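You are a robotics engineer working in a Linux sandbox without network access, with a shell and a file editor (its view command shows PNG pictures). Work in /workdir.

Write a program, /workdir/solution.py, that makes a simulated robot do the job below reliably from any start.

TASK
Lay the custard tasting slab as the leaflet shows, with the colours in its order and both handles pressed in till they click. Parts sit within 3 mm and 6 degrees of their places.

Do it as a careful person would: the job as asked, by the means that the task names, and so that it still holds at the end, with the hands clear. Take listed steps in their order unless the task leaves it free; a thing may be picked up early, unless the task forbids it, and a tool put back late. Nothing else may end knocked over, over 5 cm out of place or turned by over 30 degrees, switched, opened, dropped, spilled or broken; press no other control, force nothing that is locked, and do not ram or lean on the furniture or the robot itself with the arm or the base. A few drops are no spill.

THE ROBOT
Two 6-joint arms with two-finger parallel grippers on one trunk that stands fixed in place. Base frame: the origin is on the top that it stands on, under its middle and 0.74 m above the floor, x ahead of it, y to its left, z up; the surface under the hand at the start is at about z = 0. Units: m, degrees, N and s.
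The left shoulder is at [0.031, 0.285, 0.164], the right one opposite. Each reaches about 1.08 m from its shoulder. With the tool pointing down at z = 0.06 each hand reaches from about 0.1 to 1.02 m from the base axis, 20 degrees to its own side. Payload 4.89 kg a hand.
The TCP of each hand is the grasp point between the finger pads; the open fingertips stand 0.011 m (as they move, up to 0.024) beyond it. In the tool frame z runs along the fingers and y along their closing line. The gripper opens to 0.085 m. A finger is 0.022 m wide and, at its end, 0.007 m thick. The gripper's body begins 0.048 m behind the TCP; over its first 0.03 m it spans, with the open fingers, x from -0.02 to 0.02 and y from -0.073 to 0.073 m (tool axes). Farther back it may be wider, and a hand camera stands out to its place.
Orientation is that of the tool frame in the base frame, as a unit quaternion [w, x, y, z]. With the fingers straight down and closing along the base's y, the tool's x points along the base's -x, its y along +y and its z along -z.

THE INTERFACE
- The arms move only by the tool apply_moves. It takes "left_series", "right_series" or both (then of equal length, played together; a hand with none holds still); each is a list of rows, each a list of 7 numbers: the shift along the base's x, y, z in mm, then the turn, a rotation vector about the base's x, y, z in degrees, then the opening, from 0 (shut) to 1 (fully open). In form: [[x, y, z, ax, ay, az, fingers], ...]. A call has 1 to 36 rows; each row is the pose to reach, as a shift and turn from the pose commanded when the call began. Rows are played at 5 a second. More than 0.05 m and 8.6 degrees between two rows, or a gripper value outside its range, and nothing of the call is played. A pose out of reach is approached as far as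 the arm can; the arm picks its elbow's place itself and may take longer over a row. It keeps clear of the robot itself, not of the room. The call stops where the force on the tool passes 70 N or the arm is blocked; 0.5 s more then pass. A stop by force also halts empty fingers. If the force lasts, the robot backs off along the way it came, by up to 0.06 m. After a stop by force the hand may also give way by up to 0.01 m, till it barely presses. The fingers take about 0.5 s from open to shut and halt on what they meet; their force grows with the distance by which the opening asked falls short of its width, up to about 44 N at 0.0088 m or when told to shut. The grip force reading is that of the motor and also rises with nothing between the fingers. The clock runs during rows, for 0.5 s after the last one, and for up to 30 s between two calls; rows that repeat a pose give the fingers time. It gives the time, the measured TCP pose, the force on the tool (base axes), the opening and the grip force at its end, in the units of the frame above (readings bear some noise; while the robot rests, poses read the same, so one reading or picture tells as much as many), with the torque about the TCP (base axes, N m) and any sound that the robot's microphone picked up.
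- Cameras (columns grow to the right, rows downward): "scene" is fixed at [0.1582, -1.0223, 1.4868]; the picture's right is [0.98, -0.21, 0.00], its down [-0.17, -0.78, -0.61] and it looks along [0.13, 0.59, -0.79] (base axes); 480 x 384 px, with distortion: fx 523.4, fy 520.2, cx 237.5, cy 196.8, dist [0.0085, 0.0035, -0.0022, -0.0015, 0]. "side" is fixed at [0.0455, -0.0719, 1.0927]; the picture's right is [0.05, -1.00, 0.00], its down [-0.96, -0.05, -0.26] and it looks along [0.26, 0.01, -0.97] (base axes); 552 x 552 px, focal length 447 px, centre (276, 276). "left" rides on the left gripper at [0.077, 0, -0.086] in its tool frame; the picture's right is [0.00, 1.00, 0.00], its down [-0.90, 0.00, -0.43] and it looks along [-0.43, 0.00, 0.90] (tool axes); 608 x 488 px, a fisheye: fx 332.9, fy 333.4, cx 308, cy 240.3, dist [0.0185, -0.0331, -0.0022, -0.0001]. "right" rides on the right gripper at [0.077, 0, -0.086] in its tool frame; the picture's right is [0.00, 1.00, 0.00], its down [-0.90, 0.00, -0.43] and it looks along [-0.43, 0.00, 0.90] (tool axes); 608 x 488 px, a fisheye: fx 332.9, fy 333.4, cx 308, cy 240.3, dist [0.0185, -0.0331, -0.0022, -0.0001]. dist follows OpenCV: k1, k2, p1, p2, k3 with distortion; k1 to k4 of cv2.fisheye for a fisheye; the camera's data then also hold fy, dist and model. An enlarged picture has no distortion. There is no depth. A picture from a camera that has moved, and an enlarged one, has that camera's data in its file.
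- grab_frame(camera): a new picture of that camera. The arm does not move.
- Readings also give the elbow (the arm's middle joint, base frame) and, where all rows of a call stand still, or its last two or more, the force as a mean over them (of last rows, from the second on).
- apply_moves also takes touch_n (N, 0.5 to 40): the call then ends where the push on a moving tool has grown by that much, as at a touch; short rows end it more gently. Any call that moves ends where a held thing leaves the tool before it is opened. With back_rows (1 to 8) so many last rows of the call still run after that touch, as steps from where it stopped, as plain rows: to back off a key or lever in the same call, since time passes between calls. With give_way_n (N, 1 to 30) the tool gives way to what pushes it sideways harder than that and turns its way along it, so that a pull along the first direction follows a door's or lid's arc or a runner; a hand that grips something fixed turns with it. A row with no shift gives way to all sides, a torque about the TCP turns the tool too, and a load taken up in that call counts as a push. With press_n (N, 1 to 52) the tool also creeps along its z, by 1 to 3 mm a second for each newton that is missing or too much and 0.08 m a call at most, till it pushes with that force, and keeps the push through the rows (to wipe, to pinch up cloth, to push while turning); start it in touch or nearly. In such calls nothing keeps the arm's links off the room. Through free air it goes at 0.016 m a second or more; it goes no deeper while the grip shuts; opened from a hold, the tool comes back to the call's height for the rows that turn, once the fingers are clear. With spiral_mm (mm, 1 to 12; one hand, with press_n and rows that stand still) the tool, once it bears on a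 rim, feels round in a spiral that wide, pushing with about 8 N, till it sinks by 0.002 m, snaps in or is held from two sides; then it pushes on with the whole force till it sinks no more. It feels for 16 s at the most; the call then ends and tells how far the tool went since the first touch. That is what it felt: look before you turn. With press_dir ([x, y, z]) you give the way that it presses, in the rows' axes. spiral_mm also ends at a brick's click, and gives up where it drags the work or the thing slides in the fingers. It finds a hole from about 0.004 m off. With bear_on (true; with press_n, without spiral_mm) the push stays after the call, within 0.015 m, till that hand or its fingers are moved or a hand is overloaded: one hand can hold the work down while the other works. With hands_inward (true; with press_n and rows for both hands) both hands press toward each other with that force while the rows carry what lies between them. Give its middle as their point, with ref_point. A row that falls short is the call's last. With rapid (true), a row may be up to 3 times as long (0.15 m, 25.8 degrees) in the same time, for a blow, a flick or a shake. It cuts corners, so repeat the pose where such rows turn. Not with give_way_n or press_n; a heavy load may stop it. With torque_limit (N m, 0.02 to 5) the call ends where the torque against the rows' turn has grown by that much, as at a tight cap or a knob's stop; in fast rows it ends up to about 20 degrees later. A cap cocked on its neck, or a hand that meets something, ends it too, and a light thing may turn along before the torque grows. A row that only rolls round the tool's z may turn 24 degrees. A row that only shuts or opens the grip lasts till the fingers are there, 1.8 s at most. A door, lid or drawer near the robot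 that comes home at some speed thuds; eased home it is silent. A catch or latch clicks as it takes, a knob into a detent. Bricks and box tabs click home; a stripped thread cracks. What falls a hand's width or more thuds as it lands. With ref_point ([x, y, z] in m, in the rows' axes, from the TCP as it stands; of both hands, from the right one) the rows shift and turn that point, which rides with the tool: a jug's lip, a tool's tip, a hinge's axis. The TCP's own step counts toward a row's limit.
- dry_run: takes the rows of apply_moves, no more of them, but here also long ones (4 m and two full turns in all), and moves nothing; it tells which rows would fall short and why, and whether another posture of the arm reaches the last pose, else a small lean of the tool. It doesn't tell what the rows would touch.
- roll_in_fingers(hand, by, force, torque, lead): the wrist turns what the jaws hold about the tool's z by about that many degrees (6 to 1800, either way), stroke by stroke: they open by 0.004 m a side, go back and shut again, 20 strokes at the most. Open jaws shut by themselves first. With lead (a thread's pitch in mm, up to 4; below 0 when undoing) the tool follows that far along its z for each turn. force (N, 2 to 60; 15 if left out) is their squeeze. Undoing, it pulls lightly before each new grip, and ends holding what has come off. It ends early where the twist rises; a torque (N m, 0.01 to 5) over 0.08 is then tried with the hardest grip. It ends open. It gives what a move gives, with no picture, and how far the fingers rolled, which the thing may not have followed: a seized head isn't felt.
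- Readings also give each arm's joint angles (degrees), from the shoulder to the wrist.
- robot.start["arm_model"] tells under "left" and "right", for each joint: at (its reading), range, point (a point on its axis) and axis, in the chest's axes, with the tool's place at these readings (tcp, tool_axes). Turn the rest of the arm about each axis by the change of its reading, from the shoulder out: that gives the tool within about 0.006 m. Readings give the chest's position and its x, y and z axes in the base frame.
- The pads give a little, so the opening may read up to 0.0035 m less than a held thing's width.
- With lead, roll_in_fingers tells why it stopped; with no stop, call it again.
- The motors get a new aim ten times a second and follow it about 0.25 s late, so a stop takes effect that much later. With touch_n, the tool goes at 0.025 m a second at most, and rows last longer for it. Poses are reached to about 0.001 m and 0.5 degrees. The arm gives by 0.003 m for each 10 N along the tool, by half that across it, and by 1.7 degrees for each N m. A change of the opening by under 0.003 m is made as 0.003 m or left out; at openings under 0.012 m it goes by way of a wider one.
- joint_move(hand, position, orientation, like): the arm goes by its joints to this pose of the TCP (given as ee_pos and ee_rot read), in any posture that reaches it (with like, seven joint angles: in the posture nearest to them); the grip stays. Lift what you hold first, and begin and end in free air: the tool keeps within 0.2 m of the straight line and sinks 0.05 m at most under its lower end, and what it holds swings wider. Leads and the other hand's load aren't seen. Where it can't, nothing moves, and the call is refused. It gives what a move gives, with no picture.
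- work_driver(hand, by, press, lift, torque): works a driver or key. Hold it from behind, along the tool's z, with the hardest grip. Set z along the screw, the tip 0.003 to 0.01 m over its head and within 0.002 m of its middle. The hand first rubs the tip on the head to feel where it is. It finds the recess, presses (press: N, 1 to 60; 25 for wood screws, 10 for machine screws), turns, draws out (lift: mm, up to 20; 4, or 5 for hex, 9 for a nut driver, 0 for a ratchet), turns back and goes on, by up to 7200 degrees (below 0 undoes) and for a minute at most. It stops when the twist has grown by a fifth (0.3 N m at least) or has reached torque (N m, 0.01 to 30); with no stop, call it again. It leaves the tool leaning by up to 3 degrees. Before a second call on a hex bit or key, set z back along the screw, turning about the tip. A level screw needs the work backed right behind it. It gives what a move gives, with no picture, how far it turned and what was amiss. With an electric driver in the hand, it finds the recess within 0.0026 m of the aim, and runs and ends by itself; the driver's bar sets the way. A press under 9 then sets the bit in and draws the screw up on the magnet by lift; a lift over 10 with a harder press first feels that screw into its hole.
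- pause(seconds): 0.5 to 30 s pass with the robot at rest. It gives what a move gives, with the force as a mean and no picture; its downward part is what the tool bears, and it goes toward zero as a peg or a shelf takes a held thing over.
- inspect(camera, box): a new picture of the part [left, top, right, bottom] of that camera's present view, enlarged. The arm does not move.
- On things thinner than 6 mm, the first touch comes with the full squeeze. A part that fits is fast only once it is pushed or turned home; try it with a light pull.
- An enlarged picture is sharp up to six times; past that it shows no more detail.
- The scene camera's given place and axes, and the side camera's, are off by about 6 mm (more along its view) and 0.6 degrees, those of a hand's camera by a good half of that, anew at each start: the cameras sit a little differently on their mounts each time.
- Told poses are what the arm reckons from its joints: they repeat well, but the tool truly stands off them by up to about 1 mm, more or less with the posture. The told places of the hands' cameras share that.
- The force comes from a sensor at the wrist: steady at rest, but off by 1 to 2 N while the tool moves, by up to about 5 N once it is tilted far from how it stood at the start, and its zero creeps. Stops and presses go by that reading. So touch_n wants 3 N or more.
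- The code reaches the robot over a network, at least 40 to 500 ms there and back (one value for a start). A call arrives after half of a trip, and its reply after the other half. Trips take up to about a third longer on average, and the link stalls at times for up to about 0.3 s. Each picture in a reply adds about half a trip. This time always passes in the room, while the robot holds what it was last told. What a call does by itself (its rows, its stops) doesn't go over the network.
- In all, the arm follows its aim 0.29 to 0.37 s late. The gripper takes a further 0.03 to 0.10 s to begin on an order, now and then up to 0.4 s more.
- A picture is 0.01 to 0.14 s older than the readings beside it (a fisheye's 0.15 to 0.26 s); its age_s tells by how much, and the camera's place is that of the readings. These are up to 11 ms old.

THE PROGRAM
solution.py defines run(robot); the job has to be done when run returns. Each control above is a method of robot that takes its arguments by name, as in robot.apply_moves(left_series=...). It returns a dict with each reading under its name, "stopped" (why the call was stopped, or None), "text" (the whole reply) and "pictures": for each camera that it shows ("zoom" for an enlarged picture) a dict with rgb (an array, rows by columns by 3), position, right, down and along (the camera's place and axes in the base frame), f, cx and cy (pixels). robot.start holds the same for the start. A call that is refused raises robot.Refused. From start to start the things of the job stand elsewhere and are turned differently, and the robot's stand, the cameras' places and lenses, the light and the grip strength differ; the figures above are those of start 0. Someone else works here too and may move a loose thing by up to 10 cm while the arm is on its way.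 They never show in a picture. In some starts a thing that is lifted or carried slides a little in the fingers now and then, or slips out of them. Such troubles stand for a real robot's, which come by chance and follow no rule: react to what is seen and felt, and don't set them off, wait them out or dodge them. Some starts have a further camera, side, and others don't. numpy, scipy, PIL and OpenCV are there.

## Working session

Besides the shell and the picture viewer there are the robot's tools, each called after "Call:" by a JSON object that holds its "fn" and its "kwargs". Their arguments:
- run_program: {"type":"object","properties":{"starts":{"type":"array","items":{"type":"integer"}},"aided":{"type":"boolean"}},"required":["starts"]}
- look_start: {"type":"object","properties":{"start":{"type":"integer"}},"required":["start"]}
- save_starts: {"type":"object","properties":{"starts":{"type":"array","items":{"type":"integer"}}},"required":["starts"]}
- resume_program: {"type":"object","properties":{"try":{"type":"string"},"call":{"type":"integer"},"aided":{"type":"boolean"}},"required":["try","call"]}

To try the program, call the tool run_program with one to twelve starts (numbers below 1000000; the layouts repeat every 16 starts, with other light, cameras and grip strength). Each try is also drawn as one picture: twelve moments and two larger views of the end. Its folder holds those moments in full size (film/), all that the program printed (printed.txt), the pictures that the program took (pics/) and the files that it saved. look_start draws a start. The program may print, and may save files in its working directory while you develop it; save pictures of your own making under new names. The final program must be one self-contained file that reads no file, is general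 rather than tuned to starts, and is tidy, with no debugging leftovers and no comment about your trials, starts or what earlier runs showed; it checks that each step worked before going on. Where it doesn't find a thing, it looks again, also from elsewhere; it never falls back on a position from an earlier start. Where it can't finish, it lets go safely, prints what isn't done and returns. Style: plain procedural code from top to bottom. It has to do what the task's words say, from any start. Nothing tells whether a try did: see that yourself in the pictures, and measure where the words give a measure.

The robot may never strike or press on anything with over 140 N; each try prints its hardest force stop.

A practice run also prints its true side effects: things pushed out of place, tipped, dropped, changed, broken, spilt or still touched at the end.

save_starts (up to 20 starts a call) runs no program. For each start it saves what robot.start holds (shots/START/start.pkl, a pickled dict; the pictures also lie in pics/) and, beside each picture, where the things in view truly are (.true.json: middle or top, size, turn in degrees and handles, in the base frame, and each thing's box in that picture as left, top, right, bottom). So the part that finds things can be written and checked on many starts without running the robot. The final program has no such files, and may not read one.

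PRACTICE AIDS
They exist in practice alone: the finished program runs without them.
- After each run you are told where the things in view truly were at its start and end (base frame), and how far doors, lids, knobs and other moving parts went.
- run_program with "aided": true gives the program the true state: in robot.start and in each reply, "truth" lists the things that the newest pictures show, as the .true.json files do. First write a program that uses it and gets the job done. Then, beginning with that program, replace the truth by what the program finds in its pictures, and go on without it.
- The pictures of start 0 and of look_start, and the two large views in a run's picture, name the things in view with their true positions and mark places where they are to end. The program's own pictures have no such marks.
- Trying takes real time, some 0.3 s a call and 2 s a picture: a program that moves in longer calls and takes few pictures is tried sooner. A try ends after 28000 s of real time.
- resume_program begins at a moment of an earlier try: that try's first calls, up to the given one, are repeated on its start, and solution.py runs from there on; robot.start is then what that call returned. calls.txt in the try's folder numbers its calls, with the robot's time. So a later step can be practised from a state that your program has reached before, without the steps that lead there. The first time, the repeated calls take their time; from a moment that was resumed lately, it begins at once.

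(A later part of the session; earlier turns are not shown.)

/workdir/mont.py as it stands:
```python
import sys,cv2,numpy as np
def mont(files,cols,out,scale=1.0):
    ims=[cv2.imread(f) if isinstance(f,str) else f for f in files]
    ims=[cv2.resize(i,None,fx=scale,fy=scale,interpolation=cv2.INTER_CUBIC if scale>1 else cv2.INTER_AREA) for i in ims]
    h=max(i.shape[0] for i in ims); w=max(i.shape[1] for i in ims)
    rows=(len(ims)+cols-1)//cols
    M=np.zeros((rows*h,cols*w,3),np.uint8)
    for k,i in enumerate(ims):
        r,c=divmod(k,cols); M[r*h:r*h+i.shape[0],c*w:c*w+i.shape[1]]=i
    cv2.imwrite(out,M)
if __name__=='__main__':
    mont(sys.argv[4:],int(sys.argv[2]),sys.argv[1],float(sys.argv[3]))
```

View /workdir/v/m1.png

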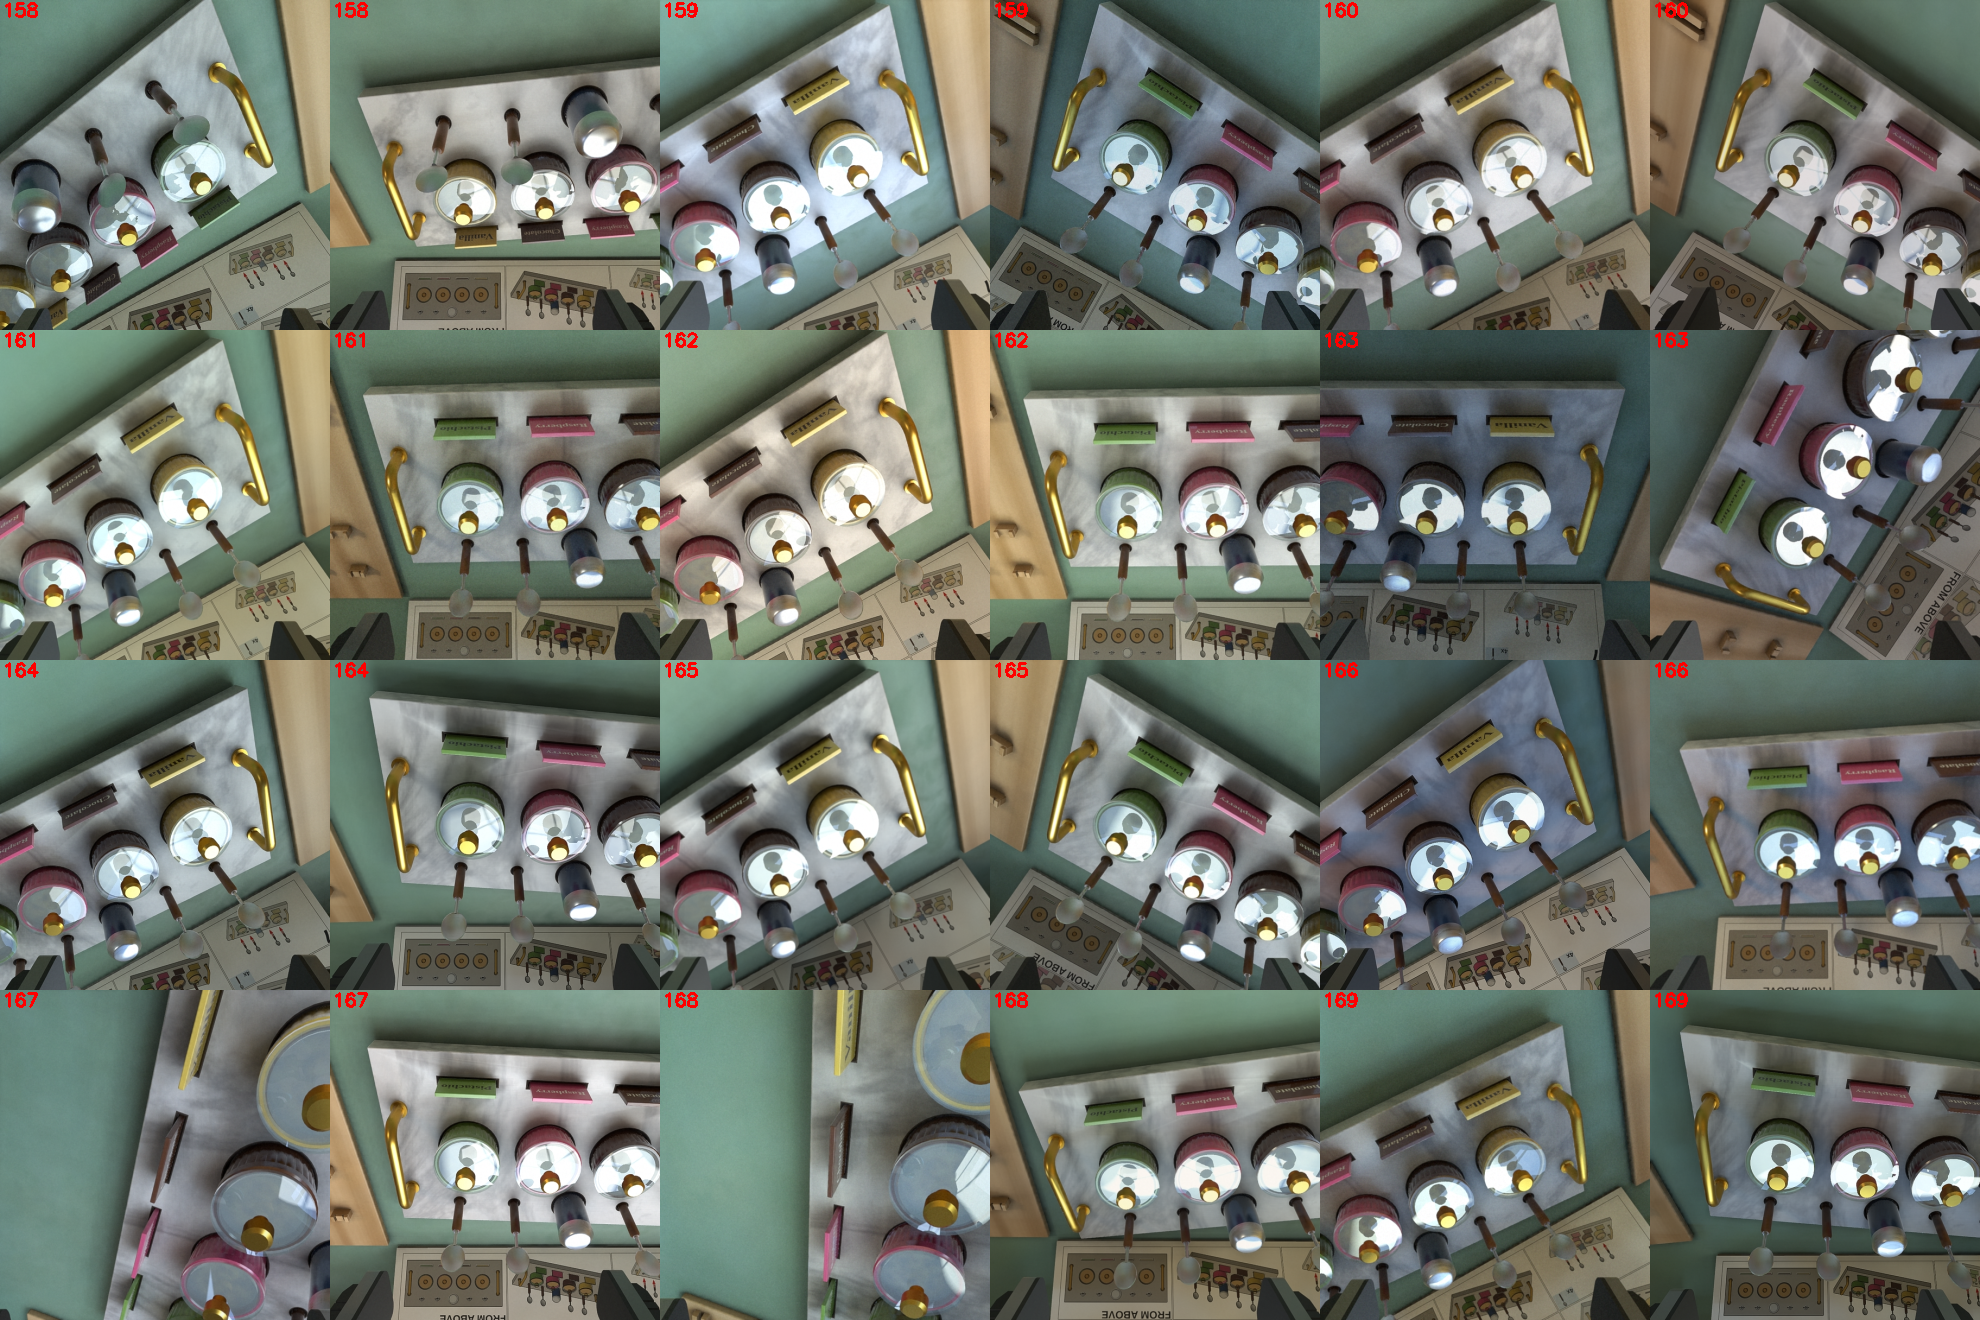

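View /workdir/v/m2.png

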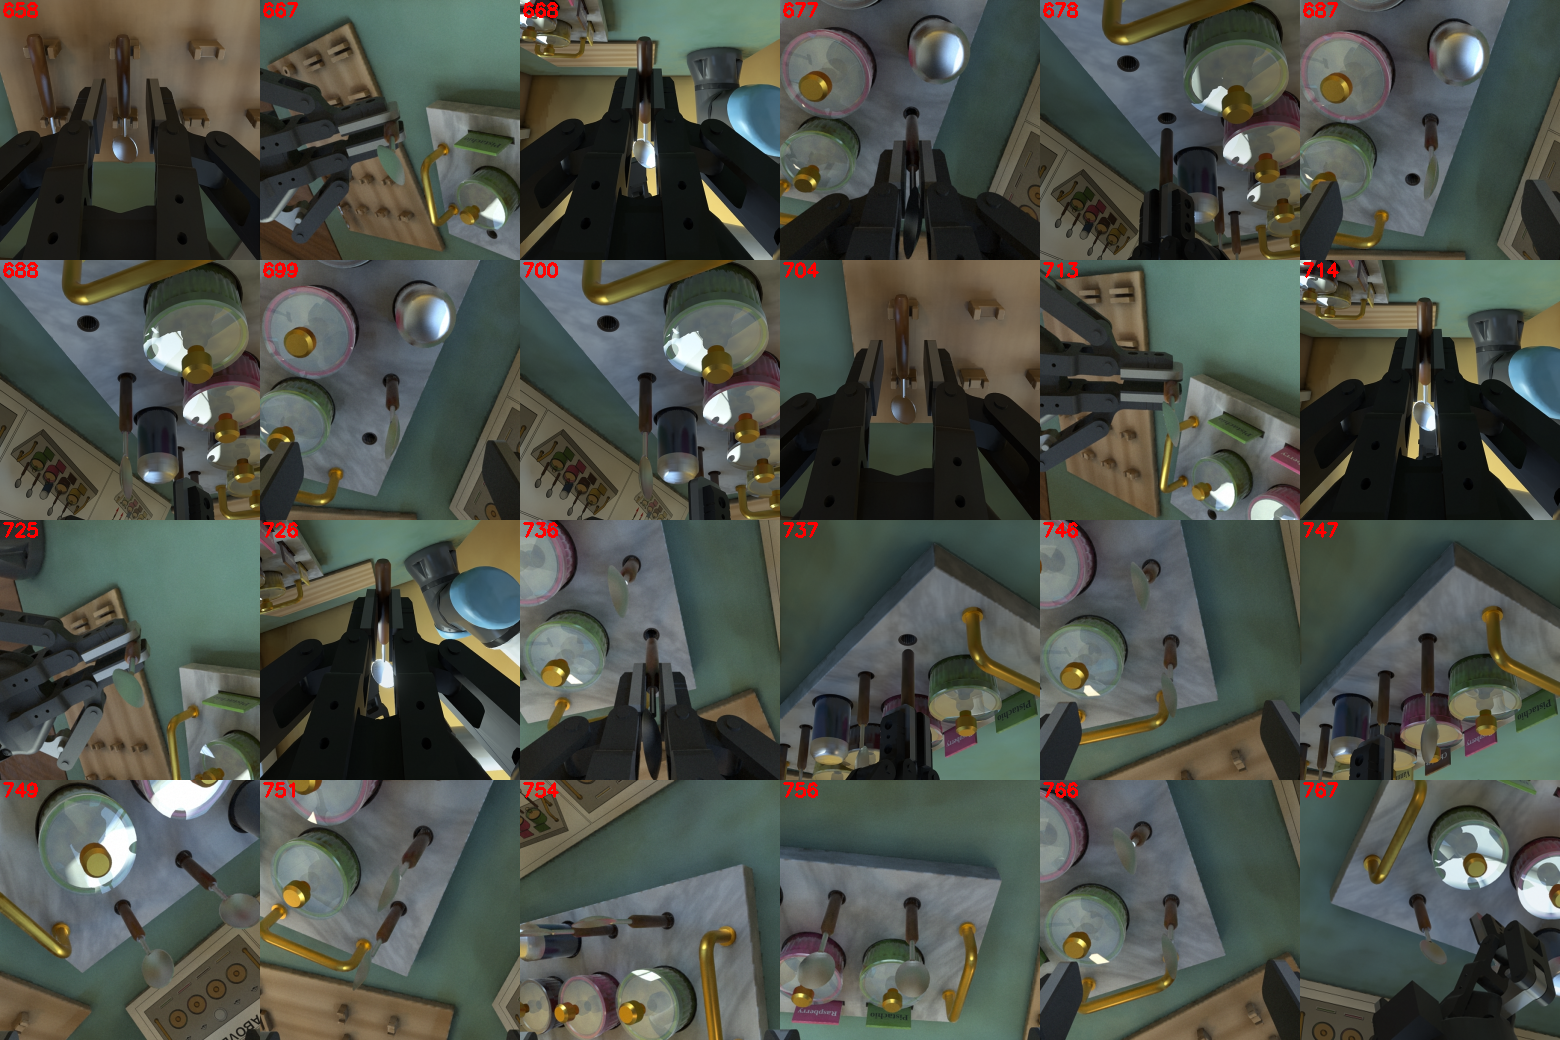

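```bash
cd /workdir; python - <<'EOF'
import glob,re,cv2
from mont import mont
ims=[]
for r in (167,168):
    fs=sorted(glob.glob(f'runs/029_start{r}/pics/*_zoom.png'),key=lambda f:int(re.findall(r'(\d+)_zoom',f)[0]))
    for f in (fs[-10],fs[-8]):
        im=cv2.resize(cv2.imread(f),(380,380),interpolation=cv2.INTER_AREA); cv2.putText(im,str(r),(2,16),0,.6,(0,0,255),2); ims.append(im)
mont(ims,4,'v/m.png')
EOF
cmp solution.py runs/029_start169/solution.py && echo "solution.py is the tested file"; grep -c -E "dev_|truth|pickle|imwrite|[^_]open\(" solution.py; grep "^import\|^from" solution.py; cat runs/029_start*/printed.txt | sed 's/.*mm: //' | sort | uniq -c
```

```text
solution.py is the tested file
0
import functools
import itertools
from types import SimpleNamespace as Record
import cv2
import numpy as np
from scipy.optimize import linear_sum_assignment
from scipy.spatial import ConvexHull, cKDTree
from scipy.spatial.distance import cdist
from scipy.spatial.transform import Rotation
     12 The slab is laid.
      1 the brown tag is not where it was
      1 the fingers missed the spoon
      5 the handle slipped out
      1 the pink pot is not where it was
      1 the pink tag is not where it was
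      1 the shaker is not where it was
      3 the spoon does not sit right
      3 the spoon has shifted in the hand
      4 the spoon is not where it was
      1 the yellow pot is not where it was
```

View /workdir/v/m.png

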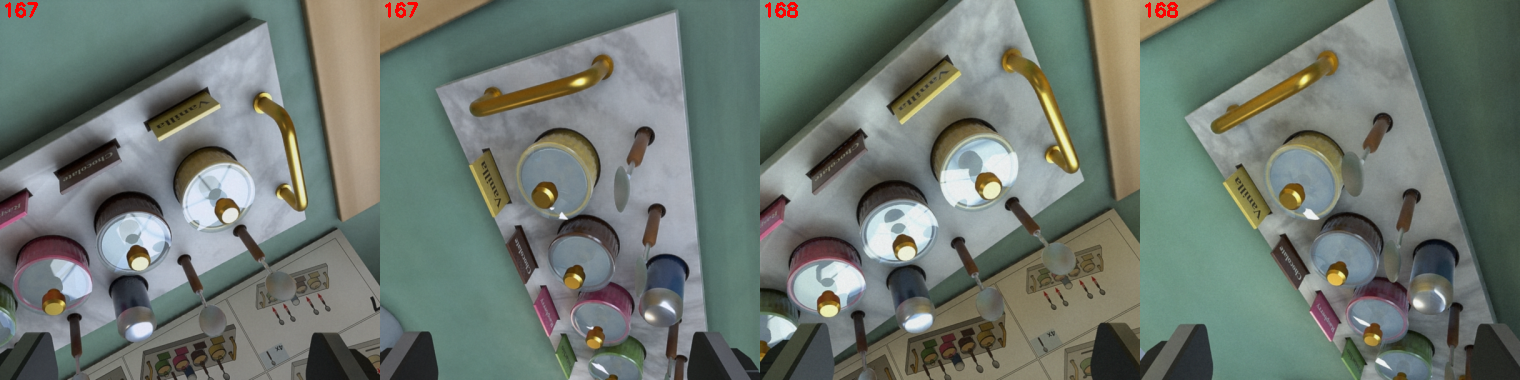

